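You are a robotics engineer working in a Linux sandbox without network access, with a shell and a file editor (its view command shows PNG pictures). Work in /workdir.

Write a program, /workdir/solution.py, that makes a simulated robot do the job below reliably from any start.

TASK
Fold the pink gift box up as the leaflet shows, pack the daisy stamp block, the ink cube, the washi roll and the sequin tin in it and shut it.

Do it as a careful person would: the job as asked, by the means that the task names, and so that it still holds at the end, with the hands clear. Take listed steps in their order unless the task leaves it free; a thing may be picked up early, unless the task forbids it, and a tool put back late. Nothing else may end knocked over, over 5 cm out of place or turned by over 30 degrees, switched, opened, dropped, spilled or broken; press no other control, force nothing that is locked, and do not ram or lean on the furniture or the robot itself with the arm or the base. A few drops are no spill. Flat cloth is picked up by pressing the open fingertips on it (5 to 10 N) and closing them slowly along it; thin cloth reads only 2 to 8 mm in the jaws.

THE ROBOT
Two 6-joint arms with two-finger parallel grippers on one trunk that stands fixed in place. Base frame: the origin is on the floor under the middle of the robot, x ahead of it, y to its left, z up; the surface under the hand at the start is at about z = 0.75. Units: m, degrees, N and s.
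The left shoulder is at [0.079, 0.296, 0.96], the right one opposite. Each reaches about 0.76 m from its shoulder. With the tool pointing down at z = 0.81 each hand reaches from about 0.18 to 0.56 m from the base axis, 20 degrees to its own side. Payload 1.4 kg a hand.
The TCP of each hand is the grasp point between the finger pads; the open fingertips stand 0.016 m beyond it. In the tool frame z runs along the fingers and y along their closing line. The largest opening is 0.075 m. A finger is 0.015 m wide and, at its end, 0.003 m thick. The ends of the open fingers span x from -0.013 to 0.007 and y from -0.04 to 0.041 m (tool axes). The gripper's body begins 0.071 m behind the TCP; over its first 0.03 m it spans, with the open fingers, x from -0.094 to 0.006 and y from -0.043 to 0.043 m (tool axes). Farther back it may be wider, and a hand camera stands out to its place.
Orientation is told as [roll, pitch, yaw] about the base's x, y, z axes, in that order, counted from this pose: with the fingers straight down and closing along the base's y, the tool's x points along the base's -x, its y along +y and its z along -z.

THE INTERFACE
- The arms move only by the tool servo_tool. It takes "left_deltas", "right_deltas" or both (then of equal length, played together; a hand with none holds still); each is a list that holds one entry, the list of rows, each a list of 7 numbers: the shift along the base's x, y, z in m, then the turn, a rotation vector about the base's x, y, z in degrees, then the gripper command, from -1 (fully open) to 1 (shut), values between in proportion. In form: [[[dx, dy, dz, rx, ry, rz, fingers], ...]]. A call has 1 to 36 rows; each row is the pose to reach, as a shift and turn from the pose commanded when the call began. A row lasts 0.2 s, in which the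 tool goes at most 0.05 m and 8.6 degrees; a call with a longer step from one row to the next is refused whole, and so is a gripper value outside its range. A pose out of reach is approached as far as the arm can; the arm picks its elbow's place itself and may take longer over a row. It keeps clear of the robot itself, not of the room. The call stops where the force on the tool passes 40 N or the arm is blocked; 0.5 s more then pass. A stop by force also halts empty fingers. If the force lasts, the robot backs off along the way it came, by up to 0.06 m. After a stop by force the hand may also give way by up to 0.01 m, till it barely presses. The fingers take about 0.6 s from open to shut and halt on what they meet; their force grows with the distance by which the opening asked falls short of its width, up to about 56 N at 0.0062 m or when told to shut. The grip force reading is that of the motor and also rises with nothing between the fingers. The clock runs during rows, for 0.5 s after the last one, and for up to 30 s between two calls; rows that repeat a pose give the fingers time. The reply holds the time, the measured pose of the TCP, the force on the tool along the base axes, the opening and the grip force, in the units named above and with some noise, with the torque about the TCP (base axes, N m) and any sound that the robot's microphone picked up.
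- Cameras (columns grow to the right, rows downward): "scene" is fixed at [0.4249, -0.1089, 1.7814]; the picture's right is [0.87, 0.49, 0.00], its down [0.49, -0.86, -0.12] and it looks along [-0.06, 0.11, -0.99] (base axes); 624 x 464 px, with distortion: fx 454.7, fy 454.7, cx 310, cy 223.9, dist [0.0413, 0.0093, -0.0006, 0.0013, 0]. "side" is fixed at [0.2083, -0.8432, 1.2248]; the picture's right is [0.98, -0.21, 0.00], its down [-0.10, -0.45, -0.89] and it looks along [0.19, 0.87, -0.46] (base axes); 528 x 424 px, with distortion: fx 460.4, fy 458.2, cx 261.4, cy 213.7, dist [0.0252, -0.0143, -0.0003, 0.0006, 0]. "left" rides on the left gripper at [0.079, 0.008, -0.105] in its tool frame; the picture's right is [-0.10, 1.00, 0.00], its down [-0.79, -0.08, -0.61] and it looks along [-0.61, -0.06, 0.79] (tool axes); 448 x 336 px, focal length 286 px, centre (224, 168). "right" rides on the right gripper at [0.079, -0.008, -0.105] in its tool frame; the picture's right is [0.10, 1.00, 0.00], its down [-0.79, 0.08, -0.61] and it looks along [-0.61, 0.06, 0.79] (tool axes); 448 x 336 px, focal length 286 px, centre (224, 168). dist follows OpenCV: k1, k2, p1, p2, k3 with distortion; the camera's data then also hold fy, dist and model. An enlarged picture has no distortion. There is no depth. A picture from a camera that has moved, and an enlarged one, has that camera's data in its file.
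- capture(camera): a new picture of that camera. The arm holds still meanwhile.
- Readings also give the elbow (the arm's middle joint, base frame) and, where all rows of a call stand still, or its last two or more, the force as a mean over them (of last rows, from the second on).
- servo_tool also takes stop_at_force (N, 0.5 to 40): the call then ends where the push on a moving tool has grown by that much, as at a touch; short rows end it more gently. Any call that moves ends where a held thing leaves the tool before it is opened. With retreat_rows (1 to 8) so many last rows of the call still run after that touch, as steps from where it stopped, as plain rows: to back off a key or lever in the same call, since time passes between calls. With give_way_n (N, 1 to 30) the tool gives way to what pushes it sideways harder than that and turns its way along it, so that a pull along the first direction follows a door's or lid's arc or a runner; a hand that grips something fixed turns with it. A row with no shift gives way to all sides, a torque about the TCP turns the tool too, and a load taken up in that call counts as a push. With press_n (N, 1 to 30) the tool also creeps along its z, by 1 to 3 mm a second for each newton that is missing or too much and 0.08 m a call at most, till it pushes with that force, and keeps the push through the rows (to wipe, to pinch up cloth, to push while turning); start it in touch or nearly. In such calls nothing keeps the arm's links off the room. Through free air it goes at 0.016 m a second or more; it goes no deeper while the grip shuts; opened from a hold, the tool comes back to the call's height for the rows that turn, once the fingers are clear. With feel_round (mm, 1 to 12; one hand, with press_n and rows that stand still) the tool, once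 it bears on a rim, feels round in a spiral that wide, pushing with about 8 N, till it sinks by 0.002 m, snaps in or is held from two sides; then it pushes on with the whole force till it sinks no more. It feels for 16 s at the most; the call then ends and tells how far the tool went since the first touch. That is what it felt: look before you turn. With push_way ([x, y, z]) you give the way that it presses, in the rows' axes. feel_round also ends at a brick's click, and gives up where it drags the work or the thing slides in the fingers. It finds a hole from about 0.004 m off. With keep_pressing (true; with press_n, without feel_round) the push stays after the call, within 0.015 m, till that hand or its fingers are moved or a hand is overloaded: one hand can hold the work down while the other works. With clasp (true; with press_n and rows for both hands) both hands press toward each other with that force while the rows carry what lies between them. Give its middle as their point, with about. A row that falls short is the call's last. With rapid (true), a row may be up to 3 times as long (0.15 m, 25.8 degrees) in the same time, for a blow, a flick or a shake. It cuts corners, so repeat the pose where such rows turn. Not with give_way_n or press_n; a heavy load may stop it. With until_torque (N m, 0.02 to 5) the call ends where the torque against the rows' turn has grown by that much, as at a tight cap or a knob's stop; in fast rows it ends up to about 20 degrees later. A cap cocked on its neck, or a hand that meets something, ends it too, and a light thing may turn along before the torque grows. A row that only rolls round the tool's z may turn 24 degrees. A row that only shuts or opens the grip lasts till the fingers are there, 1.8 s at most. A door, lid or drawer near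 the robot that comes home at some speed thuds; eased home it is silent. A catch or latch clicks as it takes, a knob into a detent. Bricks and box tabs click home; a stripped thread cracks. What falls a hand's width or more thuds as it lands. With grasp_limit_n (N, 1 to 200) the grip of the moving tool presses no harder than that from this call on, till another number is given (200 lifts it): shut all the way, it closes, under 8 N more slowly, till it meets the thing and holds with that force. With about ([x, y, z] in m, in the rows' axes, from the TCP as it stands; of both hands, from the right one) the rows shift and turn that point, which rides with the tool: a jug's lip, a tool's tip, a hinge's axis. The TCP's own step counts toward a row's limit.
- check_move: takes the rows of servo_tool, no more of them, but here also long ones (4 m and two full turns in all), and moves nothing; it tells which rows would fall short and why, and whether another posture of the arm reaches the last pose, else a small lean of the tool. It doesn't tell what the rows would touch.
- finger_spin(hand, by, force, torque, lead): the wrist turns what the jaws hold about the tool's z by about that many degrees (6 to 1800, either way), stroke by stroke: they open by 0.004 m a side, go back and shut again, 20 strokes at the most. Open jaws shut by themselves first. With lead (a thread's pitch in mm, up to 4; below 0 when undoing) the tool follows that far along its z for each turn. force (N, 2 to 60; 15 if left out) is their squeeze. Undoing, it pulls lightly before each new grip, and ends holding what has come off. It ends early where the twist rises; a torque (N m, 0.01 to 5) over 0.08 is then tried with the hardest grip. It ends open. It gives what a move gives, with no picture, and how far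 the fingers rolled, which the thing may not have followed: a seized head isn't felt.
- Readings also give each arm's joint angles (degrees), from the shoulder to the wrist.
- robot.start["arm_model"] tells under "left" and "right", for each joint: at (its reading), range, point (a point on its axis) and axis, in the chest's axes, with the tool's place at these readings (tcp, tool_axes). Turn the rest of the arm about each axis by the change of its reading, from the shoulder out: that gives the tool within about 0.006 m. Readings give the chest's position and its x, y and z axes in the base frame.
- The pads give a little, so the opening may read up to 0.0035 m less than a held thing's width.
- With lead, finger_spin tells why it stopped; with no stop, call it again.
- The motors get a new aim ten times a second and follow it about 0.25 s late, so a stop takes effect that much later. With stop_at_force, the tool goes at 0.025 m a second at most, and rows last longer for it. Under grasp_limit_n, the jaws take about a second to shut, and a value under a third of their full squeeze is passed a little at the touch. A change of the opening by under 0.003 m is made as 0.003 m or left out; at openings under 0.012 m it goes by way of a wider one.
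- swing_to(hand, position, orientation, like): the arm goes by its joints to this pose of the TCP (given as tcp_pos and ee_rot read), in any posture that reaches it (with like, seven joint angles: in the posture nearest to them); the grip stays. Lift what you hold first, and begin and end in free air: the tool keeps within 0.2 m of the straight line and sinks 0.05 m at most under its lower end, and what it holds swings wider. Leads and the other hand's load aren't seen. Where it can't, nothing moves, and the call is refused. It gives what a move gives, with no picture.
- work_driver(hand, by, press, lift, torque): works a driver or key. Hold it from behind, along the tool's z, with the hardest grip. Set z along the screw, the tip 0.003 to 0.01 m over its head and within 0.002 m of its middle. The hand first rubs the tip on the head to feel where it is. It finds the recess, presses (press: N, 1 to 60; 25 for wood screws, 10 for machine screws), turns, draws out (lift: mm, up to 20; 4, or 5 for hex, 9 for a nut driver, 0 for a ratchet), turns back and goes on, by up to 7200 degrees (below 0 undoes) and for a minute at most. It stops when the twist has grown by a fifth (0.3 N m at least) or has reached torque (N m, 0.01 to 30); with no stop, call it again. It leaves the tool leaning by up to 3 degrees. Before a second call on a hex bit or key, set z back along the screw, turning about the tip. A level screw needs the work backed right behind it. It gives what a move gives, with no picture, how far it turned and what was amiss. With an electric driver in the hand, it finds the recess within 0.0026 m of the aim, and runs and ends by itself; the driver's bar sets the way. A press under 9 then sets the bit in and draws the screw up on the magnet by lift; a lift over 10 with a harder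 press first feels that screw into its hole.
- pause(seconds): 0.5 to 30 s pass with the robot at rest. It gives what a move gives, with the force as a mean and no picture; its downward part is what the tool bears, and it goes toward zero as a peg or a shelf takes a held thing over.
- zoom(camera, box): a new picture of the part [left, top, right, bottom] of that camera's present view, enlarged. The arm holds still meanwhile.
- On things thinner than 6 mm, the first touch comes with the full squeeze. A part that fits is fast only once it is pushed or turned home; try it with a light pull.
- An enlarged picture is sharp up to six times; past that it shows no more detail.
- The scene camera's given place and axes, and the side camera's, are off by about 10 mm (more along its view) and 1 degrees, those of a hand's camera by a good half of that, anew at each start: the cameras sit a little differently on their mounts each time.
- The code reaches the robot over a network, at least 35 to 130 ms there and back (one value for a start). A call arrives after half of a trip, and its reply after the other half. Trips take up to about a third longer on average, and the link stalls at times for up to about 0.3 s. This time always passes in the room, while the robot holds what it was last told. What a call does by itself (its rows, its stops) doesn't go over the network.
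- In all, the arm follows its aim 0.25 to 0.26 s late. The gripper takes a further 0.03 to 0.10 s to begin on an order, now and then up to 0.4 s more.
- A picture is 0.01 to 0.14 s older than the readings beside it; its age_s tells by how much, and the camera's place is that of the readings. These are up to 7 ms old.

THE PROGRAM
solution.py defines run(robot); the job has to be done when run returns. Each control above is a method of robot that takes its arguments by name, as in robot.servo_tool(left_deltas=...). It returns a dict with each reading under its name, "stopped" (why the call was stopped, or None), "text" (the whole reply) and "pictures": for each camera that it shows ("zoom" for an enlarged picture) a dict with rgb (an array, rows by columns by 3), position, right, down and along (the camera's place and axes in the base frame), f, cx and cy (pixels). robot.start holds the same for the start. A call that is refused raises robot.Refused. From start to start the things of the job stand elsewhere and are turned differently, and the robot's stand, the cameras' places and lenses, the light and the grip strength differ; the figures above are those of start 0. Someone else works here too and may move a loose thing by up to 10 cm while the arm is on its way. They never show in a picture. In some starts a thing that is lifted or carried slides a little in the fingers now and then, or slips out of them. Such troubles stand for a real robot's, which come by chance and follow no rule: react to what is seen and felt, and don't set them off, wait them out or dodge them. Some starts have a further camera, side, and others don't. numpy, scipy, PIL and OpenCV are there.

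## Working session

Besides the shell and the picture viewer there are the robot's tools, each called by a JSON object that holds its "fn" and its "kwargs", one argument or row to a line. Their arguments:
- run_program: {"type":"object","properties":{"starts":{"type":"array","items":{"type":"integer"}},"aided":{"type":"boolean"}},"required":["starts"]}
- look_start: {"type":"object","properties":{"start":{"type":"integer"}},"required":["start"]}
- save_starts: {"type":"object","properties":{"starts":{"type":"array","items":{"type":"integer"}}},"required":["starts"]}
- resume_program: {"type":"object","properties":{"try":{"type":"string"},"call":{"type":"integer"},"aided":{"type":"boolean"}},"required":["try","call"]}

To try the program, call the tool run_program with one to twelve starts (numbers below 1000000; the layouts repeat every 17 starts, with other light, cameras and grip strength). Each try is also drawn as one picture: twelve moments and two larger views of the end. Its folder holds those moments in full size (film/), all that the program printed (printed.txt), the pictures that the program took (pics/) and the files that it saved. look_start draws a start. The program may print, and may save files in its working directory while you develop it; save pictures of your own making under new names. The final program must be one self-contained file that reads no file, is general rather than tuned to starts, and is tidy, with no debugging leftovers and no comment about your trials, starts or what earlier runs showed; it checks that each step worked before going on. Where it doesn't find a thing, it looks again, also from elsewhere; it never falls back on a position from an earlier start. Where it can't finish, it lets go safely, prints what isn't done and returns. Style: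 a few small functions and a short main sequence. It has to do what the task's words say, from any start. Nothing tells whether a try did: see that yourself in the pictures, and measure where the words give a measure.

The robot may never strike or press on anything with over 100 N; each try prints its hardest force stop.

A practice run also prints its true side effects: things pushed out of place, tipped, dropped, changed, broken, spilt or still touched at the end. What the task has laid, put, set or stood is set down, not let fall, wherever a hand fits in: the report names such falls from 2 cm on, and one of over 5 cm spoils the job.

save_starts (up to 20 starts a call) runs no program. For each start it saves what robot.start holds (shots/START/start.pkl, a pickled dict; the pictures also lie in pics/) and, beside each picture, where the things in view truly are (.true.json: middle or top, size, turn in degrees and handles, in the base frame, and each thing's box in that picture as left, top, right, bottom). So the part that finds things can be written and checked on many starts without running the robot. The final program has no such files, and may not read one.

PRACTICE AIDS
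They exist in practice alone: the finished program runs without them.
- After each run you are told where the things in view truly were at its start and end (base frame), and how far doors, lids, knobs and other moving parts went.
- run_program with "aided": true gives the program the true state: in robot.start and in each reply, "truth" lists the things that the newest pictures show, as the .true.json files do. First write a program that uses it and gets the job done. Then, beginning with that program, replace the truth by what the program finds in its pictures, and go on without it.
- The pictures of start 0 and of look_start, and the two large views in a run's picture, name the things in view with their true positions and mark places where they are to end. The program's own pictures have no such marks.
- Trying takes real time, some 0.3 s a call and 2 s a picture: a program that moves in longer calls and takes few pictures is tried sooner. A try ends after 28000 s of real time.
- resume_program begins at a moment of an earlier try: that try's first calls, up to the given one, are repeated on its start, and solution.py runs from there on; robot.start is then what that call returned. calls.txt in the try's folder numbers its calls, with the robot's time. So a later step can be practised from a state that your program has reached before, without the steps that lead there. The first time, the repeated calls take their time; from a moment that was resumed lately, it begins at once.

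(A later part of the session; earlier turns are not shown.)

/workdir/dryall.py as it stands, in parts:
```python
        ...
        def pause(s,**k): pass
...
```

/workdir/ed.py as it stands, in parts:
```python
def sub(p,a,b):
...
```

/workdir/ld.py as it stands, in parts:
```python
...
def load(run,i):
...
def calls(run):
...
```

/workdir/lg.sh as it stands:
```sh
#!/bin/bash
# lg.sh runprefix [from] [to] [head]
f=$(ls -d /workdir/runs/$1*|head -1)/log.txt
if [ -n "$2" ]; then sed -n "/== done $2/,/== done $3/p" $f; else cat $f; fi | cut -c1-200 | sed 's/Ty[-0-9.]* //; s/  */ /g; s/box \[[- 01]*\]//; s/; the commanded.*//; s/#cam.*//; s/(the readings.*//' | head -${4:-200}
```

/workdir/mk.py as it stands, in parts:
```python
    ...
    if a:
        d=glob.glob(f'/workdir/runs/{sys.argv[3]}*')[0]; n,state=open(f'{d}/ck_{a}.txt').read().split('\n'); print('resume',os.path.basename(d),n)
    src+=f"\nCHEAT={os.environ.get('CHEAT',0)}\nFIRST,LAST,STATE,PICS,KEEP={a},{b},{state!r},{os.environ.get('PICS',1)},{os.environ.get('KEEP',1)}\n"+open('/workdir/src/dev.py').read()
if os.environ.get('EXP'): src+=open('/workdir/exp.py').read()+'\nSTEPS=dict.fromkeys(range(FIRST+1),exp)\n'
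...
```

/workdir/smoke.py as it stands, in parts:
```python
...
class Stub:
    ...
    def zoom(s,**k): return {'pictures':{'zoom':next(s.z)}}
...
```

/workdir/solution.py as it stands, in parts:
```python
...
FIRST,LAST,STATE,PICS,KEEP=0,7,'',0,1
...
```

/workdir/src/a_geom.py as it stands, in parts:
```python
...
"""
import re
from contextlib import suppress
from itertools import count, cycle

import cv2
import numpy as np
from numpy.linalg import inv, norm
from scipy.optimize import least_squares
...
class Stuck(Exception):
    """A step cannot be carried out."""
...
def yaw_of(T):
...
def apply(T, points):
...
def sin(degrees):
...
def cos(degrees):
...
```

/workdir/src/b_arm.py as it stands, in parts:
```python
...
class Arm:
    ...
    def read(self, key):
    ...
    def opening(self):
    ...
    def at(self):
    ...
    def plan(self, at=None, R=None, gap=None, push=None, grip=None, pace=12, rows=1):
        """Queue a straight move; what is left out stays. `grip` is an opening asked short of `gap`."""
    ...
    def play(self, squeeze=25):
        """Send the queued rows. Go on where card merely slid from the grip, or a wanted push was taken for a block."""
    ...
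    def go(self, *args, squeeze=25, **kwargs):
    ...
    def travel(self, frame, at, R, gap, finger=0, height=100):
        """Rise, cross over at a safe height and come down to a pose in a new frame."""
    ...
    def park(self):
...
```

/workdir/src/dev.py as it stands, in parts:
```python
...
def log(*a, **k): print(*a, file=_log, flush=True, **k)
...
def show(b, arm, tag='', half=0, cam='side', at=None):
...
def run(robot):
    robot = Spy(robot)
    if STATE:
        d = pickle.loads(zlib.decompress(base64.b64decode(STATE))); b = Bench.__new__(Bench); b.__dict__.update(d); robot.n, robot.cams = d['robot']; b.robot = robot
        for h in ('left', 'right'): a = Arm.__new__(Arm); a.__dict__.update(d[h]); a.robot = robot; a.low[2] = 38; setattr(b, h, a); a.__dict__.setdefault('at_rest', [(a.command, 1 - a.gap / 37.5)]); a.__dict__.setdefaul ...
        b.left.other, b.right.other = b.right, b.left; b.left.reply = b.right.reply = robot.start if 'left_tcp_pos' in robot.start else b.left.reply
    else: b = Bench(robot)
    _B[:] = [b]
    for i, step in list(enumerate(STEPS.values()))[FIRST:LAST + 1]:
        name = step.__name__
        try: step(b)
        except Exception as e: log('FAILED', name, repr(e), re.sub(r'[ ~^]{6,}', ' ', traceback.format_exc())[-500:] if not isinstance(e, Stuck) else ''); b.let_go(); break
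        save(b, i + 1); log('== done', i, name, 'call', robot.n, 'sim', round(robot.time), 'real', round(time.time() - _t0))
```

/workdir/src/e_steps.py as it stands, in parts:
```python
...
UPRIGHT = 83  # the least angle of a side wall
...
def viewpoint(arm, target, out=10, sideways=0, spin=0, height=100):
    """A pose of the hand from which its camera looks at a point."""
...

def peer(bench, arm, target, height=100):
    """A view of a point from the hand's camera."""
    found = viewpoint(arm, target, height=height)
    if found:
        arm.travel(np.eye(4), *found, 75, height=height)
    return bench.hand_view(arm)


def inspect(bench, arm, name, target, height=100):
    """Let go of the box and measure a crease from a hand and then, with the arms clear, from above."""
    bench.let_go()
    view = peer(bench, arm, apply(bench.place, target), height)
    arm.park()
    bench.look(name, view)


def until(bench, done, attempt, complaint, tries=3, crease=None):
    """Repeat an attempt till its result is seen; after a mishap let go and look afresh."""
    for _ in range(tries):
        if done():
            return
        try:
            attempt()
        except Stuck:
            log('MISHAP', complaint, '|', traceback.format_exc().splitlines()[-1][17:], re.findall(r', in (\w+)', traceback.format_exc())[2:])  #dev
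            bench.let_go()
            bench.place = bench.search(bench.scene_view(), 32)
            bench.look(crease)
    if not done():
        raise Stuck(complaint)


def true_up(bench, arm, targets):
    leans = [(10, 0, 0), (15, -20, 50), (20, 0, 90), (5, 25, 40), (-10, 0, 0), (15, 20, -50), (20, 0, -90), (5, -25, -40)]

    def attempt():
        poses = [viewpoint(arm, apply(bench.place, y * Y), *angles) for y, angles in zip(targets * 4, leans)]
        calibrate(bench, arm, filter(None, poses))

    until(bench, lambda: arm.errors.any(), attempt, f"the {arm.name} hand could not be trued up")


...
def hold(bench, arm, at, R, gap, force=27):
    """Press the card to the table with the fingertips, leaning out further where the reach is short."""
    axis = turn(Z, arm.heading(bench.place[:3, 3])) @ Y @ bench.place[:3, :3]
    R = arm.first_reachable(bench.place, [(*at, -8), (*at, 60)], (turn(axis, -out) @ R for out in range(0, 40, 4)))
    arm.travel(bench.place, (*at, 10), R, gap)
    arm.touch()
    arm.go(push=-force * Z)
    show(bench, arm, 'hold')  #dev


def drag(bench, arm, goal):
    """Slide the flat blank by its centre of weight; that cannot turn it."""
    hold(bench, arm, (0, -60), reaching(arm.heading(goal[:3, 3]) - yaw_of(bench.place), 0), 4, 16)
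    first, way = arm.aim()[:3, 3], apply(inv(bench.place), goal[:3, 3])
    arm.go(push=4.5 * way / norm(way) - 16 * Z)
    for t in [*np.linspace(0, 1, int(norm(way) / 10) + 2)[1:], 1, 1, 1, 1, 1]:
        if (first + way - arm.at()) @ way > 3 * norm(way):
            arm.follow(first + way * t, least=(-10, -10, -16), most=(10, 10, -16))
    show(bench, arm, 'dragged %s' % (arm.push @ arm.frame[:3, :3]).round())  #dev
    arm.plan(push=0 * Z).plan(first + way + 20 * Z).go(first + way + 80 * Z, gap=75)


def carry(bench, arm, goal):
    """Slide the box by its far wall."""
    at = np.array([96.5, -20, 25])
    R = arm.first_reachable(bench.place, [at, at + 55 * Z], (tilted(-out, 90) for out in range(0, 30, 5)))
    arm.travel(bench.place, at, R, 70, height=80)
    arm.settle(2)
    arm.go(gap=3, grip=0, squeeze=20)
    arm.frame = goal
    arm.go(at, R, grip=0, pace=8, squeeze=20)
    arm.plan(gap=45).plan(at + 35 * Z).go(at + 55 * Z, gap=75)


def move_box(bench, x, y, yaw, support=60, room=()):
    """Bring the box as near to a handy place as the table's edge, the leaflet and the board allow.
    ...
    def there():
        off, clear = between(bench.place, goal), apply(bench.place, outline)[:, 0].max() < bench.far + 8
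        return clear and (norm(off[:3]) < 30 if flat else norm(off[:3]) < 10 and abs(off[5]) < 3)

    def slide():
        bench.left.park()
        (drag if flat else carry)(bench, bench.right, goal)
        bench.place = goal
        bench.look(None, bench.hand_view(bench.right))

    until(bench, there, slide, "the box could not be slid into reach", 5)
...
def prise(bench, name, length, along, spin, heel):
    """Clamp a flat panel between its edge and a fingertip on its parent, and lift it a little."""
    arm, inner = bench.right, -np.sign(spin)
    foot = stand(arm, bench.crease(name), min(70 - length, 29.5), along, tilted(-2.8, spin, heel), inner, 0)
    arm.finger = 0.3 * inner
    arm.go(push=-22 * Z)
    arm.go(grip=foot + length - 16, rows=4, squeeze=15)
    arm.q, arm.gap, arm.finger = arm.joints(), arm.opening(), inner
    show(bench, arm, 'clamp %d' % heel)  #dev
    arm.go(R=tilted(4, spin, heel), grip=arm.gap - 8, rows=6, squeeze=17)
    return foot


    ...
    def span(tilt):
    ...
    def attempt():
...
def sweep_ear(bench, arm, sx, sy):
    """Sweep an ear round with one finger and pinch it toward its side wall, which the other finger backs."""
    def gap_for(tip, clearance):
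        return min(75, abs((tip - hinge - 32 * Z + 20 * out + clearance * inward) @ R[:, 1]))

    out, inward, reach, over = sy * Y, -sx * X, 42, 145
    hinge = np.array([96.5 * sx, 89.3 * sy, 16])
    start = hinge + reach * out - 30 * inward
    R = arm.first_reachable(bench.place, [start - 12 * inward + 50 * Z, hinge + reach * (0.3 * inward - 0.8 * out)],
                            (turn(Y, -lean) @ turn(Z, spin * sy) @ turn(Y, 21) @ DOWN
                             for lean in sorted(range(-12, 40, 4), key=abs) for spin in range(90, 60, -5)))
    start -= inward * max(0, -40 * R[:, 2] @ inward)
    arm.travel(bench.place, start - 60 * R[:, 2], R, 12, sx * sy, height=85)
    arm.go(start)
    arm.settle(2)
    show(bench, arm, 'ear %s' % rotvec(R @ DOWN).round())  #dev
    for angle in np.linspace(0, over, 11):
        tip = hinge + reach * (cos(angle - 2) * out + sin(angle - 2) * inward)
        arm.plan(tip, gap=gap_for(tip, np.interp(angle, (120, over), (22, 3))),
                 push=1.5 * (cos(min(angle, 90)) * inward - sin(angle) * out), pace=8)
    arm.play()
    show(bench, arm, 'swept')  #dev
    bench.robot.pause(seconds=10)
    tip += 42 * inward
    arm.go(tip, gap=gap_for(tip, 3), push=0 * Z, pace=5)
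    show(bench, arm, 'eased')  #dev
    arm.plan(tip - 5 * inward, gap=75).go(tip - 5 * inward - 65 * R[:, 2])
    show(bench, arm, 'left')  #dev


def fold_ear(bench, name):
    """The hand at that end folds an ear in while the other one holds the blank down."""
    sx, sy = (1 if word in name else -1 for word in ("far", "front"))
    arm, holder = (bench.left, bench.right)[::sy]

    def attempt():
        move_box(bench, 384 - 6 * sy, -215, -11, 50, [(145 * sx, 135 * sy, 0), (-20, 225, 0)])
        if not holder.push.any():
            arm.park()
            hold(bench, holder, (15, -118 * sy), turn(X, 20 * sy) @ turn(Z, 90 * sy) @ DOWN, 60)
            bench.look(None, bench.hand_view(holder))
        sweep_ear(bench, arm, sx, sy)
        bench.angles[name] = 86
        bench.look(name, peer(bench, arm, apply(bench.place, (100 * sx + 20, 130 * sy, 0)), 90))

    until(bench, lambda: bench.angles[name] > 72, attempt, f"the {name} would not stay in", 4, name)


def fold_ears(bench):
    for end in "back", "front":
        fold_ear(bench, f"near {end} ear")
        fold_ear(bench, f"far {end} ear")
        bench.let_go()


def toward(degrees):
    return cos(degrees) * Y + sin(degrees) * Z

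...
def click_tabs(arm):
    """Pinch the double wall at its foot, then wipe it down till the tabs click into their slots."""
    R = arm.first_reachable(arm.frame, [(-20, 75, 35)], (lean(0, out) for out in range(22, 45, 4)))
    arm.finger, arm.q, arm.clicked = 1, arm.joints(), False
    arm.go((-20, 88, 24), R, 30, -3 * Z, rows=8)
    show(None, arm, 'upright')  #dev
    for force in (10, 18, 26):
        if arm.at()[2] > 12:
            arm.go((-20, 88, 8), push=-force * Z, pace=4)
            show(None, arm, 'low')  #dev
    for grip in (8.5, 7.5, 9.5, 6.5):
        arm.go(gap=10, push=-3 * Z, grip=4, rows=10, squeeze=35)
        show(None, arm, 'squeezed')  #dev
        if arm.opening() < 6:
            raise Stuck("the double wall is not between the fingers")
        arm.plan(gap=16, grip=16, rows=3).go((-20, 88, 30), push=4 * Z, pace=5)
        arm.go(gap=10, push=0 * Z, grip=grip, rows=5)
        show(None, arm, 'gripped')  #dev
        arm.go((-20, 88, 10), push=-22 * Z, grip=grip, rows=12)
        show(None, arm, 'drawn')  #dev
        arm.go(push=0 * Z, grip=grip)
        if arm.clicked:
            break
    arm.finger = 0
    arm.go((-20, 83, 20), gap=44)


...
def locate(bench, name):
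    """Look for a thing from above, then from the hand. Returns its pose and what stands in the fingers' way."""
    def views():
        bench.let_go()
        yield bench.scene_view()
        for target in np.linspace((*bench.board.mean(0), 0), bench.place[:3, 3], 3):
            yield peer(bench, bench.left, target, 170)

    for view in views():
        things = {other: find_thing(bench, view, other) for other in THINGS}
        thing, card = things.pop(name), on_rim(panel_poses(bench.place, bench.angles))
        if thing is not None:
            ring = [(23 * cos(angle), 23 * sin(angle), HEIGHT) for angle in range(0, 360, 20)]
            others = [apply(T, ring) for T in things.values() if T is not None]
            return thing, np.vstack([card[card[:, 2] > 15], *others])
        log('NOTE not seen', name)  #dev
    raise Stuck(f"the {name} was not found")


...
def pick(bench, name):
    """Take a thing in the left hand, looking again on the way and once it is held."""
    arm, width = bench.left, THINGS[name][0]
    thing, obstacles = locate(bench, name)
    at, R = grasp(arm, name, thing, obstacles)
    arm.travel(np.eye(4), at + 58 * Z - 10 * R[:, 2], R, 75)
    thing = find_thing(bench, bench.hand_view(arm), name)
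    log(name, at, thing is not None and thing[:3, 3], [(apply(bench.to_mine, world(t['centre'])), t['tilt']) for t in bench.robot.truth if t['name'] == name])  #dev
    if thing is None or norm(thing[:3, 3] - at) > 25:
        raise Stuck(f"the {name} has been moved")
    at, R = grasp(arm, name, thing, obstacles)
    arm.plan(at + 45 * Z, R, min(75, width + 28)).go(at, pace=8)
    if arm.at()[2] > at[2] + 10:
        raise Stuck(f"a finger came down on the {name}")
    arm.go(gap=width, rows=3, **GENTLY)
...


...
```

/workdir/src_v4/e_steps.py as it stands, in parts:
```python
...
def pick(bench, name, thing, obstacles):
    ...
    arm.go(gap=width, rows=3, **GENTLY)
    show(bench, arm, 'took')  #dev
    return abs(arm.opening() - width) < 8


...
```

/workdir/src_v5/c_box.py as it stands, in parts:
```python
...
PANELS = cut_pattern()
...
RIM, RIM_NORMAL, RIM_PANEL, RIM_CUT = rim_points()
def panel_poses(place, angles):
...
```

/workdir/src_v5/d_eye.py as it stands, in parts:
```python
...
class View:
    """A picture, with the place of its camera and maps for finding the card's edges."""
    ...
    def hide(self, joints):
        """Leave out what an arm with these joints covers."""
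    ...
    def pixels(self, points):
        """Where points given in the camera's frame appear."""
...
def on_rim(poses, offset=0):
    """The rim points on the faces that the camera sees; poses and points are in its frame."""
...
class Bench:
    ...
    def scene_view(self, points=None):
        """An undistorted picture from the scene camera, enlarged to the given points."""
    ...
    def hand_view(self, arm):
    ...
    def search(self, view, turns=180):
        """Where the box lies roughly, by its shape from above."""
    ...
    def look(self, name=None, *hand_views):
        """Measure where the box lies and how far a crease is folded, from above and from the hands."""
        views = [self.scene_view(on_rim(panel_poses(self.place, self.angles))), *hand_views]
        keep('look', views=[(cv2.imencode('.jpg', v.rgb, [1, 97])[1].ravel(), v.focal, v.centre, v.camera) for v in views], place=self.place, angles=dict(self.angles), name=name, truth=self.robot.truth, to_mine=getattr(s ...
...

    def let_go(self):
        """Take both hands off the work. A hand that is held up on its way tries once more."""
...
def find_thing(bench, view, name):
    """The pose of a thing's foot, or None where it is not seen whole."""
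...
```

```bash
cd /workdir && ./lg.sh 108_start38 1 2 200 | cut -c1-170 | tail -32; grep -A0 "stopped" runs/108_start38/log.txt | cut -c1-330 | grep -v "left the tool" | head
```

```text
eased r [-35 -55 15] e [-6 1 -1] F [-1 1 1] o71/1  nbe:90 ns:88
left r [-26 -77 75] e [ 0 0 -1] F [ 0 1 -1] o75/0  ns:86
 look#16 [ 391. -239.] -11.9 sc 295 off [-1 0 1 0 0] nbe 89(89.6) ns 85(85.7) 
goal 394 -235 -11
ear [ 16. 16. -89.] r [ 128 -131 15] e [ 1 0 -1] F [ 2 -1 0] o12/0  
swept r [ 70 -53 15] e [-1 2 -1] F [ 1 -2 0] o30/0  fbe:143 fs:88
eased r [ 30 -54 14] e [ 1 2 -2] F [ 2 0 -1] o70/0  fbe:87 fs:86
left r [ 34 -79 76] e [ 0 0 -1] F [-1 0 -1] o75/0  
 look#17 [ 393. -239.] -12.4 sc 262 off [-3 0 1 1 0] fbe 86(86.9) fs 89(?) 
goal 382 -240 -11
 look#18 [ 380. -237.] -11.0 sc 250 off [ 0 0 1 -1 0] 
TEXT ['stopped in row 7 (right hand): the arm was blocked (hand on something outside)
TEXT ['stopped in row 2 (right hand): the arm was blocked (hand on something outside)
TEXT ['stopped in row 2 (right hand): the arm was blocked (hand on something outside)
TEXT ['stopped in row 2 (right hand): the arm was blocked (hand on something outside)
TEXT ['stopped in row 2 (right hand): the arm was blocked (hand on something outside)
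TEXT ['stopped in row 2 (right hand): the arm was blocked (hand on something outside)
TEXT ['stopped in row 2 (right hand): the arm was blocked (hand on something outside)
hold r [ 11 -114 5] e [-4 1 -1] F [-1 0 39] o60/0  
 look#19 [ 383. -237.] -11.4 sc 193 off [-3 0 0 -1 0] 
TEXT ['stopped in row 1 (right hand): the force on the tool passed its limit at 42 N 
MISHAP the near front ear would not stay in | the left arm was held up ['sweep_ear', 'travel', 'go', 'play']
 look#20 [ 381. -237.] -11.0 sc 303 off [ 0 0 1 -1 0] nfe 100(?) ns 88(85.5) 
goal 382 -240 -11
hold r [ 11 -116 5] e [-3 0 -1] F [-1 -2 31] o60/0  
 look#21 [ 381. -237.] -11.0 sc 177 off [ 0 0 1 -1 0] 
ear [-28. 1. 75.] l [130 134 7] e [-7 3 -9] F [-1 1 -2] o12/0  
swept l [72 54 19] e [ 1 -1 3] F [-4 3 0] o34/0  ffe:144 fs:88
eased l [33 58 12] e [ 4 3 -4] F [ 4 -1 0] o73/0  ffe:87 fs:92
left l [15 78 71] e [-2 0 -3] F [ 2 -2 0] o73/0  fs:87
 look#22 [ 380. -237.] -11.0 sc 281 off [0 0 1 0 0] ffe 87(86.2) fs 88(87.1) 
== done 2 fold_ears call 452 sim 863 real 742
--
TEXT ['stopped in row 6 (right hand): the arm was blocked (hand on something outside); the commanded pose is now the measured one']
TEXT ['stopped in row 2 (right hand): the arm was blocked (hand on something outside); the commanded pose is now the measured one']
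TEXT ['stopped in row 2 (right hand): the arm was blocked (hand on something outside); the commanded pose is now the measured one']
TEXT ['stopped in row 2 (right hand): the arm was blocked (hand on something outside); the commanded pose is now the measured one']
TEXT ["right hand out of reach, approached as far as the arm can: row 2 (row 2: the arm would meet the robot's body; short by 0.004 m and 1.0 degrees)", 'stopped in row 2 (right hand): the arm was blocked (hand on something outside); the commanded pose is now the measured one']
TEXT ['stopped in row 2 (right hand): the arm was blocked (hand on something outside); the commanded pose is now the measured one']
TEXT ['stopped in row 2 (right hand): the arm was blocked (hand on something outside); the commanded pose is now the measured one']
TEXT ['stopped in row 2 (right hand): the arm was blocked (hand on something outside); the commanded pose is now the measured one']
TEXT ["right hand out of reach, approached as far as the arm can: row 2 (row 2: the arm would meet the robot's body; short by 0.004 m and 1.0 degrees)", 'stopped in row 2 (right hand): the arm was blocked (hand on something outside); the commanded pose is now the measured one']
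```

```bash
cd /workdir && cat ld.py pk.py; ls runs/108_start45 | head -50; cat exp.py | head -30
```

```text
import pickle,zlib,base64,numpy as np,os,re,glob,sys,time,cv2
os.makedirs('/tmp/smoke',exist_ok=True); os.chdir('/tmp/smoke')
G={}; exec(open('/workdir/solution.py').read(),G); globals().update(G)
def load(run,i):
    d=pickle.loads(zlib.decompress(base64.b64decode(open(f'/workdir/runs/{run}/ck_{i}.txt').read().split('\n')[1])))
    b=Bench.__new__(Bench); b.__dict__.update(d)
    for h in('left','right'): a=Arm.__new__(Arm); a.__dict__.update(d[h]); setattr(b,h,a)
    return b
def calls(run):
    out=[]
    for m in re.finditer(r'^(\d+) (left|right) ([\d.]+) (.*?) \n (\[\[.*?\]\]) \n (.*?)$',open(f'/workdir/runs/{run}/rows.txt').read(),re.M|re.S):
        rows=np.array([float(x) for x in re.findall(r'-?[\d.]+',m[5])]).reshape(-1,7)
        out.append(dict(n=int(m[1]),hand=m[2],t=float(m[3]),stop=m[4],rows=rows,rd=[eval(x) for x in re.findall(r'\[.*?\]',m[6])]))
    return out
exec(open('/workdir/ld.py').read())
import json
def pic(f):
    p=json.load(open(f)); p['rgb']=cv2.imread(f[:-4]+'png')[...,::-1].copy(); return p
def packed_views(run):
    b=load(run,7)
    fs=sorted(glob.glob(f'/workdir/runs/{run}/pics/*_zoom.json')); ff=[json.load(open(f))['f'] for f in fs]; f0=min(ff)
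    ks=[i for i,f in enumerate(ff) if f<f0*1.01 and int(os.path.basename(fs[i])[:3])<b.robot[0]+ (75 if run.endswith('6') else 200)]
    return b,[View(p,b.scene_fix@stated_pose(p)) for p in (pic(fs[ks[-1]]),pic(fs[ks[-1]+1]))]
calls.txt
ck_1.txt
ck_2.txt
ck_3.txt
film
film.png
log.txt
look_001.pkl
look_002.pkl
look_003.pkl
look_004.pkl
look_005.pkl
look_006.pkl
look_007.pkl
look_008.pkl
look_009.pkl
look_010.pkl
look_011.pkl
look_012.pkl
look_013.pkl
look_014.pkl
look_015.pkl
look_016.pkl
look_017.pkl
look_018.pkl
look_019.pkl
look_020.pkl
look_021.pkl
look_022.pkl
pics
printed.txt
rows.txt
solution.py
ABORT = [181, 213]
def exp(b): fold_front(b)
```

```bash
cd /workdir && cat > lk.py <<'E'
exec(open('/workdir/ld.py').read())
def lookdata(run,n):
    d=pickle.load(open(f'/workdir/runs/{run}/look_{n:03d}.pkl','rb'))
    d['V']=[View(dict(rgb=cv2.imdecode(j,1),f=f,cx=c[0],cy=c[1]),cam) for j,f,c,cam in d['views']]
    for J in d['joints']: d['V'][0].hide(J[1:4])
    return d
def draw(view,place,angles,col=(0,255,0),im=None):
    im=view.rgb[...,::-1].copy() if im is None else im
    for p in view.pixels(on_rim(inv(view.camera)@panel_poses(place,angles))): cv2.circle(im,tuple(int(x) for x in p),1,col,-1)
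    return im
E
python3 - <<'E'
exec(open('/workdir/lk.py').read())
d=lookdata('108_start45',22); d0=lookdata('108_start45',21)
print(d['place'][:2,3],yaw_of(d['place']),d0['place'][:2,3],yaw_of(d0['place']),d['angles'])
cv2.imwrite('/workdir/t1.png',draw(d['V'][0],d['place'],d['angles']))
E
```

```text
[ 376. -292.] -7.396091929855535 [ 394.  -247.1] -11.401213512674047 {'base': np.float64(0.2237283732246537), 'front': 0.0, 'top': np.float64(16.682409821678217), 'inner': 0.0, 'back': 0.0, 'lid': 0.0, 'flap': 0.0, 'far side': np.float64(67.69773848187536), 'far front ear': np.float64(77.21908427550161), 'far back ear': np.float64(85.84499507190642), 'far wing': 0.0, 'near side': np.float64(86.75309286091041), 'near front ear': np.float64(84.86957920597773), 'near back ear': np.float64(88.49319262344345), 'near wing': 0.0}
```

View /workdir/t1.png

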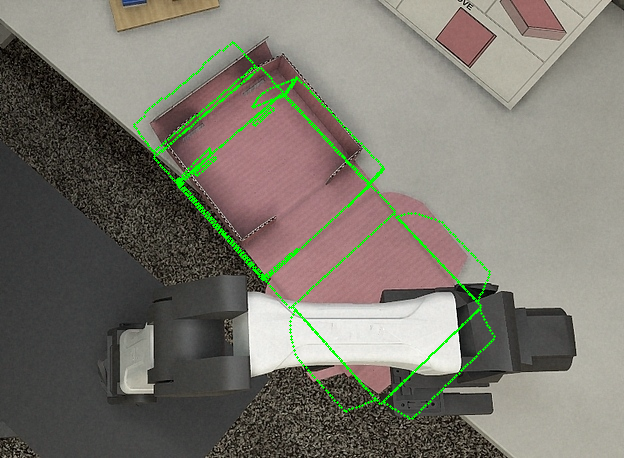

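```bash
cd /workdir && python3 - <<'E'
exec(open('/workdir/ld.py').read())
for run in ('108_start43','108_start27','108_start35'):
    C=calls(run); print(run)
    for i,c in enumerate(C):
        if 'force' in c['stop'] and c['hand']=='left':
            for d in C[i-2:i+1]:
                print(d['n'],d['t'],d['stop'][:60],len(d['rows']),'first',d['rows'][0],'last',d['rows'][-1],d['rd'][0],d['rd'][1],d['rd'][3])
E
cat > ck.py <<'E'
import sys,glob,re,collections
T=collections.Counter(); lows=collections.Counter()
for d in sorted(glob.glob('/workdir/runs/0[7-9]*')+glob.glob('/workdir/runs/1*')):
    try: L=open(d+'/log.txt').read().splitlines()
    except: continue
    seq=None
    for l in L:
        if l.startswith('upright l'): seq=[l.split(']')[0].split()[-1]]
        elif seq is not None:
            if l.startswith('low l'): seq.append('L'+l.split(']')[0].split()[-1])
            elif l.startswith(('squeezed','gripped','drawn')): seq.append(l[0])
            elif 'click' in l and l.startswith('TEXT'): seq.append('*'*l.count('click')+('F' if 'passed' in l else ''))
            elif 'passed its' in l: seq.append('F'+re.search(r'at (\d+) N',l)[1])
            elif 'look#' in l or l.startswith('MISHAP'): print(d[14:].replace('_start',':'),' '.join(seq),end=' | '); seq=None
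E
python3 - < ck.py; grep -n "middle" src/*.py | head
```

```text
108_start43
322 726.6 None 6 first [  9.9 -12.6  13.   -2.4  -2.1  -0.    0.8] last [ 55.7 -69.6  90.8 -14.2 -12.8   0.4   0.8] [0.3662, -0.1478, 0.8051] [-3.6, -26.3, -9.0] [-4.5, 1.3, 16.1]
323 729.2 None 10 first [-0.7  0.8 -1.4  0.2  0.2 -0.   0.9] last [ -7.    8.5 -14.1   1.9   1.7  -0.1   0.9] [0.3652, -0.1481, 0.8043] [-3.7, -26.2, -9.0] [-3.0, 2.0, 16.5]
324 730.1 stopped in row 2 (left hand): the force on the tool passed i 7 first [-0.9 -5.6  8.  -0.2 -0.1  0.5  0.6] last [ 17.  -31.7  90.2  -7.2  -5.9   1.1   0.6] [0.3633, -0.1449, 0.7807] [-2.4, -25.4, -9.7] [-0.9, -0.1, 4.9]
108_start27
377 812.2 None 6 first [ -6.1   2.4 -17.4   2.3   1.6   0.5   0.6] last [ 10.8 -25.1  48.7  -4.8  -4.3   1.4   0.6] [0.3543, -0.1427, 0.8033] [-4.6, -22.0, -9.4] [0.1, 1.7, -1.4]
378 813.8 None 5 first [ -2.1   6.6 -13.    1.    0.8  -0.3   0.8] last [ -4.3  17.6 -28.5   2.9   2.5  -1.3   0.8] [0.3565, -0.1391, 0.8024] [-4.4, -22.4, -9.7] [-0.1, -1.2, 2.4]
379 817.0 stopped in row 12 (left hand): the force on the tool passed  12 first [ -8.1  10.7 -32.    3.2   2.4  -0.1   0.8] last [ -63.    76.5 -132.4   16.6   14.6   -0.1    0.8] [0.3541, -0.1393, 0.7757] [-3.7, -21.1, -10.1] [0.3, 0.5, 5.8]
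108_start35
338 750.3 None 6 first [ -6.7   3.3 -18.6   2.3   1.5   0.5   0.6] last [ 10.5 -24.5  50.3  -4.8  -4.5   1.4   0.6] [0.363, -0.1524, 0.7987] [-2.5, -21.2, -12.8] [0.6, 1.4, -1.8]
339 751.8 None 5 first [ -0.8   4.6 -12.9   0.7   0.6  -0.3   0.8] last [ -3.8  17.  -29.5   2.9   2.6  -1.3   0.8] [0.3655, -0.1481, 0.7979] [-2.4, -21.3, -12.9] [1.3, -2.4, 1.9]
340 754.7 stopped in row 12 (left hand): the force on the tool passed  12 first [ -7.2   9.3 -27.7   2.8   2.2  -0.1   0.8] last [ -64.5   77.7 -138.1   16.8   15.    -0.1    0.8] [0.3636, -0.148, 0.7721] [-2.3, -20.5, -13.0] [-0.2, 0.8, 4.2]
086:1 21 L13 s d L16 s d L8 s d | 086:1 15 ** L5 s d | 086:11 17 L16 s d L15 s d L37 s d | 086:11 15 L6 s d L6 s d L5 s d | 086:11 12 L7 s d L6 s d L5 s d | 086:13 15 L15 s ** d | 086:3 46 L47 s d L34 s d L31 s d | 086:3 54 L54 s | 086:3 8 L8 s | 086:4 14 L5 s ** d | 091:11 13 L7 s | 091:11 12 L7 s | 091:11 13 L7 s | 091:13 23 L6 s g ** d | 091:14 12 s g d s g d s g d s g d | 091:14 55 L52 L48 L48 F42 | 091:14 24 L22 L18 L9 s g d s g d s g d s g d | 091:14 22 L11 s | 091:15 19 L5 s ** g d | 091:4 15 L5 s g ** d | 091:9 20 L4 s g ** d | 093:0 25 L5 s g ** d | 093:1 24 L5 s ** g d | 093:11 26 L6 s g d s g d s g d s g d | 093:11 16 L7 s g d s g d s g d s g d | 093:11 17 L7 s g d s g d s g d s g d | 093:14 7 s g ** d | 093:14 9 s g d s g d s g d s g d | 093:14 10 s g d s g d s g d s g d | 093:14 10 s g d s g d s g d s g d | 093:2 10 s ** g d | 093:2 11 s g d s g d s g d s g d | 093:3 33 L11 s g d s g d s g d s g d | 093:3 21 L4 s g d s g d s g d s g d | 093:3 19 L2 s g d s g d s g d s g d | 093:5 20 L9 s ** g d | 093:6 7 s g d s F70 | 093:6 17 L7 s g d s g ** d | 093:7 25 L5 s ** g d | 093:8 21 L5 s ** g d | 096:19 19 L5 s g ** d | 096:23 16 L6 s ** g d | 096:24 19 L4 s g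 ** d | 096:26 21 L4 s ** g d | 096:27 13 L4 s g ** d | 096:28 14 L7 s g ** d | 096:29 21 L4 s g ** d | 096:30 16 L5 s g ** d | 096:31 13 L7 s ** g d | 096:32 11 s g ** d | 096:33 15 L7 s ** g d | 106:17 12 L5 s g d s g ** d | 106:18 12 s g ** d | 106:19 11 s g ** d | 106:20 57 L54 L49 L49 s g d s | 106:20 59 L57 L51 L51 s | 106:20 55 L54 L48 F41 | 106:20 55 L54 L48 L49 s g d s | 106:21 17 L5 s g ** d | 106:22 15 L5 s g ** d | 106:25 15 L5 s g ** d | 106:27 21 L4 s ** g d | 106:31 15 L7 s g ** d | 106:32 8 s g d **F | 106:37 54 L54 L49 L50 s g d s | 106:37 55 L53 L49 L50 s | 106:37 55 L53 L48 L49 s | 106:42 18 L4 s g d s g d s g d s g d | 106:42 19 L4 s g d s g d s g d s g d | 106:42 18 L4 s g d s g d s g d s g d | 106:42 21 L21 L19 L16 s g d s g F56 | 107:20 30 F40 | 107:20 26 L9 s ** g d | 108:27 9 s g F48 | 108:34 21 L5 s g ** d | 108:35 6 s g **F | 108:36 17 L5 s g d s g d s g d s g d | 108:37 57 L55 L50 F41 | 108:37 19 L8 s g d s g ** d | 108:38 20 L7 s g d s g ** d | 108:39 12 L4 s ** g d | 108:40 18 L6 s ** g d | 108:41 10 s g d s g ** d | 108:42 15 L3 s ** g d | 108:43 14 L4 s g d ** s F72 | 108:45 58 L56 F42 | src/d_eye.py:156:    def middle(self, name):
src/e_steps.py:121:    `support` is how much table its middle needs toward the robot; `room` lists points that the fingers need.
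src/e_steps.py:442:    """A point of the lid, so far along from its hinge and under its middle plane."""
```

```bash
cd /workdir && grep -n -A22 "^def straighten" src_v5/e_steps.py; grep -n straighten src_v5/*.py; grep -l "^straight" runs/*/log.txt | head -20; ./lg.sh 108_start37 2 3 200 | grep -E "fs:" | cut -c1-140
```

```text
275:def straighten(bench, side):
276-    """Set a side wall upright again if it has been bent out."""
277-    name = "far side" if side > 0 else "near side"
278-    if bench.angles[name] < UPRIGHT - 3:
279-        bench.let_go()
280-        carry(bench, bench.right, bench.place, side)
281-        inspect(bench, bench.right, name, 0 * Z)
282-
283-
284-def fold_ear(bench, name):
285-    """The hand at that end folds an ear in while the other one holds the blank down."""
286-    sx, sy = (1 if word in name else -1 for word in ("far", "front"))
287-    arm, holder = (bench.left, bench.right)[::sy]
288-
289-    def attempt():
290-        move_box(bench, 384 - 6 * sy, -215, -11, 50, [(145 * sx, 135 * sy, 0), (-20, 225, 0)])
291-        if not holder.push.any():
292-            arm.park()
293-            hold(bench, holder, (15, -118 * sy), turn(X, 20 * sy) @ turn(Z, 90 * sy) @ DOWN, 60)
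294-            bench.look(None, bench.hand_view(holder))
295-        sweep_ear(bench, arm, sx, sy)
296-        bench.angles[name] = 86
297-        bench.look(name, peer(bench, arm, apply(bench.place, (100 * sx + 20, 130 * sy, 0)), 90))
src_v5/e_steps.py:275:def straighten(bench, side):
src_v5/e_steps.py:298:        straighten(bench, sx)
hold r [-26 -36 5] e [-4 3 1] F [ 1 -1 30] o3/0  fbe:85 fs:70 top:18
(149, [-1, -3, -4]) l [-19 60 66] e [ 1 1 -4] F [-1 4 5] o53/1  ffe:107 fs:73 front:92 inner:10 nfe:107 top:46
(181, [-2, -3, -5]) l [-18 53 57] e [2 1 5] F [-1 7 7] o47/0  ffe:117 fs:80 front:94 nfe:131 ns:83 top:62
(213, [0, -6, -12]) l [-15 50 56] e [ 5 -5 19] F [-4 10 18] o36/7  ffe:119 fs:82 inner:14 nfe:121 top:66
low l [-14 79 55] e [ 6 -9 47] F [-5 6 25] o31/0  ffe:120 fs:84 inner:14 ns:84
again l [-17 91 35] e [ 3 3 -2] F [-1 4 1] o37/1  ffe:95 fs:82 front:91 nfe:94 top:44
(181, [0, -2, -3]) l [-24 52 53] e [-3 0 1] F [-3 6 6] o47/1  ffe:99 fs:85 inner:14 nfe:98 top:69
(213, [2, -4, -8]) l [-20 54 27] e [ 0 -1 -10] F [-3 4 6] o34/2  ffe:92 fs:90 inner:38 nfe:91 ns:90 top:97
squeezed l [-16 87 8] e [ 4 -1 0] F [ 3 -4 3] o9/30  fs:88 inner:109 ns:88 top:71
```

```bash
cd /workdir && rm -rf src_v6 && cp -r src src_v6 && python3 - <<'E'
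exec(open('/workdir/ed.py').read())
f='e_steps.py'
sub(f,'''    thing = find_thing(bench, bench.hand_view(arm), name)
    show(bench, arm, 'took %s' % (thing is not None and (thing[:3, 3] - at).round()))  #dev
    if abs(arm.opening() - width) > 8 or thing is not None and norm(thing[:3, 3] - at) > 0.4 * width:
''','''    show(bench, arm, 'took')  #dev
    if abs(arm.opening() - width) > 8:
''')
sub(f,'looking again on the way and once it is held."""','looking again on the way."""')
sub(f,'''f"the {name} would not stay in", 4, name)''','''f"the {name} would not stay in", 4)''')
sub(f,'''    arm.go(push=-force * Z)
    show(bench, arm, 'hold')''','''    arm.go(push=-force * Z)
    excess = arm.read("ft_force")[2] - force
    if excess > 6:
        arm.go(push=(excess - force) * Z)
    show(bench, arm, 'hold')''')
sub(f,'arm.travel(bench.place, at, R, 70, height=80)','arm.travel(bench.place, at, R, 70, height=bench.card()[:, 2].max() + 30)')
sub(f,'''    arm.plan(gap=45).plan(at + 35 * Z).go(at + 55 * Z, gap=75)
''','''    arm.plan(gap=45).plan(at + 35 * Z).go(at + 55 * Z, gap=75)
    bench.place = goal
    bench.look(None, bench.hand_view(arm))
''')
sub(f,'''.go(first + way + 80 * Z, gap=75)
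''','''.go(first + way + 80 * Z, gap=75)
    bench.place = goal
    bench.look(None, bench.hand_view(arm))
''')
sub(f,'''        bench.place = goal
        bench.look(None, bench.hand_view(bench.right))
''','')
sub(f,'''        return clear and (norm(off[:3]) < 30 if flat else norm(off[:3]) < 10 and abs(off[5]) < 3)
''','''        roughly = flat or bench.angles["back"] > 15
        return clear and (norm(off[:3]) < 30 if roughly else norm(off[:3]) < 10 and abs(off[5]) < 3)
''')
span(f,'def peer(','def true_up(','''def peer(bench, arm, target, height=100):
    """A view of a point from the hand's camera."""
    found = viewpoint(arm, target, height=height)
    if found:
        arm.travel(np.eye(4), *found, 75, height=height)
    return bench.hand_view(arm)


def inspect(bench, arm, name, target, height=100):
    """Let go of the box and measure a crease from a hand and then, with the arms clear, from above."""
    bench.let_go()
    view = peer(bench, arm, apply(bench.place, target), height)
    arm.park()
    bench.look(name, view)


def look_afresh(bench, name):
    """Find the box again: where it was, failing that anywhere on the table."""
    height = bench.card()[:, 2].max() + 70
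    try:
        inspect(bench, bench.right, name, bench.middle(name or "base"), height)
    except Stuck:
        bench.let_go()
        bench.place = bench.search(bench.scene_view(), 32)
        inspect(bench, bench.left, name, 0 * Z, height)


def until(bench, done, attempt, complaint, tries=3, crease=None):
    """Repeat an attempt till its result is seen; after a mishap let go and look afresh."""
    for _ in range(tries):
        if done():
            return
        try:
            attempt()
        except Stuck:
            log('MISHAP', complaint, '|', traceback.format_exc().splitlines()[-1][17:], re.findall(r', in (\\w+)', traceback.format_exc())[2:])  #dev
            look_afresh(bench, crease)
    if not done():
        raise Stuck(complaint)


''')
span(f,'    for force in (10, 18, 26):','    arm.finger = 0\n    arm.go((-20, 83','''    for force in (10, 16, 21):
        if arm.at()[2] > 12:
            arm.go((-20, 88, arm.at()[2] - 12), push=-force * Z, pace=4)
            show(None, arm, 'low')  #dev
    if arm.at()[2] > 35:
        raise Stuck("the inner wall is caught on the ears")
    for grip in (8.5, 7.5, 9.5, 6.5):
        arm.go((-20, 88, arm.at()[2]), gap=10, push=-3 * Z, grip=4, rows=10, squeeze=35)
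        show(None, arm, 'squeezed')  #dev
        if arm.opening() < 6:
            raise Stuck("the double wall is not between the fingers")
        arm.plan(gap=16, grip=16, rows=3).go((-20, 88, 30), push=4 * Z, pace=5)
        arm.go(gap=10, push=0 * Z, grip=grip, rows=5)
        show(None, arm, 'gripped')  #dev
        for force in (8, 13, 18, 22):
            if not arm.clicked and arm.at()[2] > 15:
                arm.go((-20, 88, 32 - force), push=-force * Z, grip=grip, rows=3)
                show(None, arm, 'drawn')  #dev
        arm.plan((-20, 88, arm.at()[2]), push=0 * Z, grip=grip).go(gap=20, rows=3)
        if arm.clicked:
            break
        arm.go((-20, 88, 12), pace=4)
''')
sub(f,'''        return min(75, abs((tip - hinge - 32 * Z + 20 * out + clearance * inward) @ R[:, 1]))
''','''        return min(75, abs((tip - (96.5 * sx, 69.3 * sy, 48) + clearance * inward) @ R[:, 1]))
''')
sub(f,'''    start -= inward * max(0, -40 * R[:, 2] @ inward)
''','''    slant = max(0, -R[:, 2] @ inward)
    start, hinge = start - 40 * slant * inward, hinge - 12 * slant * Z
''')
sub(f,'''        arm.plan(tip, gap=gap_for(tip, np.interp(angle, (120, over), (22, 3))),
                 push=1.5 * (cos(min(angle, 90)) * inward - sin(angle) * out), pace=8)
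    arm.play()
''','''        arm.plan(tip, gap=gap_for(tip, 22), push=1.5 * (cos(min(angle, 90)) * inward - sin(angle) * out), pace=8)
    arm.play(); show(bench, arm, 'unbacked')  #dev
    arm.go(gap=gap_for(tip, 3), pace=8)
''')
sub(f,'''        fold_ear(bench, f"far {end} ear")
        bench.let_go()
''','''        fold_ear(bench, f"far {end} ear")
        bench.let_go()
    if bench.angles["far side"] < UPRIGHT - 5:
        bench.angles["far side"] = UPRIGHT
        carry(bench, bench.right, bench.place)  # the pinch sets the wall upright again
''')
f='d_eye.py'
sub(f,'''    def middle(self, name):
        return on_rim(panel_poses(self.place, self.angles))[RIM_PANEL == list(PANELS).index(name)].mean(0)
''','''    def card(self):
        return on_rim(panel_poses(self.place, self.angles))

    def middle(self, name):
        """A panel's middle in the box's frame."""
        return apply(inv(self.place), self.card()[RIM_PANEL == list(PANELS).index(name)].mean(0))
''')
sub(f,'self.scene_view(on_rim(panel_poses(self.place, self.angles)))','self.scene_view(self.card())')
sub('e_steps.py','things.pop(name), on_rim(panel_poses(bench.place, bench.angles))','things.pop(name), bench.card()')
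E
sed -n '/^def click_tabs/,/^def lift_inner/p' src/e_steps.py | tail -12; PICS=0 ./mk.py 2 3 108_start37; PICS=0 ./mk.py 2 3 108_start45; cat ed.py
```

```text
            if not arm.clicked and arm.at()[2] > 15:
                arm.go((-20, 88, 32 - force), push=-force * Z, grip=grip, rows=3)
                show(None, arm, 'drawn')  #dev
        arm.plan((-20, 88, arm.at()[2]), push=0 * Z, grip=grip).go(gap=20, rows=3)
        if arm.clicked:
            break
        arm.go((-20, 88, 12), pace=4)
    arm.finger = 0
    arm.go((-20, 83, 20), gap=44)


def lift_inner_wall(bench):
resume 108_start37 209
resume 108_start45 198
def sub(p,a,b):
    p='/workdir/src/'+p; s=open(p).read(); assert s.count(a)==1,(p,a[:60],s.count(a)); open(p,'w').write(s.replace(a,b))
def span(p,a,z,b):
    p='/workdir/src/'+p; s=open(p).read(); i=s.index(a); j=s.index(z,i+1); open(p,'w').write(s[:i]+b+s[j:])
```

```bash
cd /workdir && python3 - <<'E'
s=open('mk.py').read()
a=s.index("        d=glob.glob"); z=s.index("    src+=f")
s=s[:a]+'''        import re
        state={}
        for p in sys.argv[3:]:
            d=glob.glob(f'/workdir/runs/{p}*')[0]; n,st=open(f'{d}/ck_{a}.txt').read().split('\\n'); print('resume',os.path.basename(d),n)
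            state[int(re.search(r'== done %d .* sim (\\d+)'%(a-1),open(d+'/log.txt').read())[1])]=st
'''+s[z:]
open('mk.py','w').write(s)
s=open('src/dev.py').read()
s=s.replace("base64.b64decode(STATE)","base64.b64decode(STATE[min(STATE, key=lambda t: abs(t - robot.start.get('time', 0)))])")
open('src/dev.py','w').write(s)
E
PICS=0 ./mk.py 0 7 && python3 - < smoke.py | tail -3; PICS=0 ./mk.py 2 3 108_start37 108_start45; sed -n '209p' runs/108_start37/calls.txt | cut -c1-200; python3 -c "
import json,glob
print(json.load(open(sorted(glob.glob('/workdir/runs/108_start37/pics/*zoom.json'))[0])).keys())"; grep -n "robot.start" src/dev.py | cut -c1-160
```

```text
  look#5 [ 374. -198.] -39.2 sc 160 off None lid 92(?) back 86(?) flap 86(?) #cam 
  look#6 [ 373. -197.] -39.1 sc 118 off None nbe 20(?) ns 1(?) #cam 

resume 108_start37 209
resume 108_start45 198
209 428.1 s zoom
dict_keys(['position', 'right', 'down', 'along', 'f', 'cx', 'cy', 'age_s'])
51:        s.r = robot; s.start = robot.start; s.Refused = robot.Refused; s.n = 0; s.truth = robot.start.get('truth', []); s.shown = {}
52:        s.cams = {k: {**{a: b for a, b in v.items() if a != 'rgb'}, 'shape': v['rgb'].shape[:2]} for k, v in robot.start.get('pictures', {}).items()}
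68:        d = pickle.loads(zlib.decompress(base64.b64decode(STATE[min(STATE, key=lambda t: abs(t - robot.start.get('time', 0)))]))); b = Bench.__new__(Bench); 
70:        b.left.other, b.right.other = b.right, b.left; b.left.reply = b.right.reply = robot.start if 'left_tcp_pos' in robot.start else b.left.reply
```

```bash
cd /workdir && python3 - <<'E'
s=open('src/dev.py').read()
s=s.replace("        d = pickle.loads(zlib.decompress(base64.b64decode(STATE[min(STATE, key=lambda t: abs(t - robot.start.get('time', 0)))])))","        now = robot.pause(seconds=0.5)['time']\n        d = pickle.loads(zlib.decompress(base64.b64decode(STATE[min(STATE, key=lambda t: abs(t - now))])))")
s=s.replace("robot.n, robot.cams = d['robot']; b.robot = robot","robot.n, robot.cams = d['robot']; robot.n += 1; b.robot = robot")
open('src/dev.py','w').write(s)
E
PICS=0 ./mk.py 2 3 108_start37 108_start45
```

```text
resume 108_start37 209
resume 108_start45 198
```

{"fn": "resume_program", "kwargs": {
  "try": "108_start37",
  "call": 209,
  "aided": true
}}

```text
start 37: the program ran to its end; ended at 1256 s after 373 calls; force stops 0; side effects: none; picture: runs/109_start37/film.png
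truly, at the start (base frame, m): pink gift box middle [0.552, -0.21, 0.751], turned 159.0 degrees; daisy stamp block middle [0.492, 0.154, 0.768], turned -45.0 degrees; pink gift box inside top [0.551, -0.212, 0.753], turned 159.0 degrees; ink cube middle [0.544, 0.093, 0.768], turned -55.0 degrees; washi roll middle [0.424, 0.095, 0.768], turned 131.0 degrees; sequin tin middle [0.476, 0.034, 0.767], turned -39.0 degrees; pink gift box right side middle [0.439, -0.167, 0.751], turned to 0.0 degrees (shut 90.0, open 0.0); pink gift box right back ear middle [0.4, -0.27, 0.751], turned to 0.0 degrees (shut 90.0, open 0.0); order board middle [0.484, 0.094, 0.754], turned -49.0 degrees; pink gift box right front ear middle [0.479, -0.062, 0.751], turned to -0.0 degrees (shut 90.0, open 0.0); pink gift box right lid wing middle [0.37, -0.375, 0.751], turned to 0.0 degrees (shut 90.0, open 0.0); pink gift box back wall middle [0.512, -0.313, 0.751], turned to -0.0 degrees (shut 90.0, open 0.0); pink gift box front wall middle [0.591, -0.106, 0.751], turned to -0.0 degrees (shut 90.0, open 0.0); pink gift box lid middle [0.475, -0.412, 0.751], turned to 0.0 degrees (shut 90.0, open 0.0); pink gift box wall top middle [0.601, -0.081, 0.751], turned to -0.0 degrees (shut 90.0, open 0.0); pink gift box inner wall middle [0.611, -0.056, 0.751], turned to 0.0 degrees (shut 90.0, open 0.0)
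truly, at the end (base frame, m): pink gift box middle [0.434, -0.012, 0.767], turned 167.0 degrees; daisy stamp block middle [0.492, 0.153, 0.768], turned -45.0 degrees; pink gift box inside top [0.434, -0.014, 0.768], turned 167.0 degrees; ink cube middle [0.545, 0.093, 0.768], turned -55.0 degrees; washi roll middle [0.42, 0.092, 0.768], turned 131.0 degrees; sequin tin middle [0.486, 0.069, 0.767], turned -42.0 degrees; pink gift box lid flap middle [0.366, -0.319, 0.771], turned to 0.3 degrees (shut 90.0, open 0.0); pink gift box right lid wing middle [0.279, -0.2, 0.76], turned to -0.0 degrees (shut 90.0, open 0.0); pink gift box lid middle [0.388, -0.221, 0.76], turned to 5.6 degrees (shut 90.0, open 0.0); pink gift box left lid wing middle [0.495, -0.248, 0.76], turned to 0.0 degrees (shut 90.0, open 0.0)
truly, parts that move: pink gift box right side turns from 90 (shut) to 0 (open) degrees: 0 at the start, 0 to 142 on the way, 84.8 at the end; pink gift box right back ear turns from 90 (shut) to 0 (open) degrees: 0 at the start, -16.7 to 149 on the way, 87.4 at the end; pink gift box right front ear turns from 90 (shut) to 0 (open) degrees: -0 at the start, -16.7 to 150.2 on the way, 83.4 at the end; pink gift box right lid wing turns from 90 (shut) to 0 (open) degrees: 0 at the start, 0 to 0 on the way, -0 at the end; pink gift box back wall turns from 90 (shut) to 0 (open) degrees: -0 at the start, -0.3 to 43.8 on the way, 10.3 at the end; pink gift box front wall turns from 90 (shut) to 0 (open) degrees: -0 at the start, -0.1 to 92 on the way, 38.6 at the end; pink gift box lid turns from 90 (shut) to 0 (open) degrees: 0 at the start, -0.1 to 23 on the way, 5.6 at the end; pink gift box wall top turns from 90 (shut) to 0 (open) degrees: -0 at the start, -0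 to 73.2 on the way, 24.7 at the end
```

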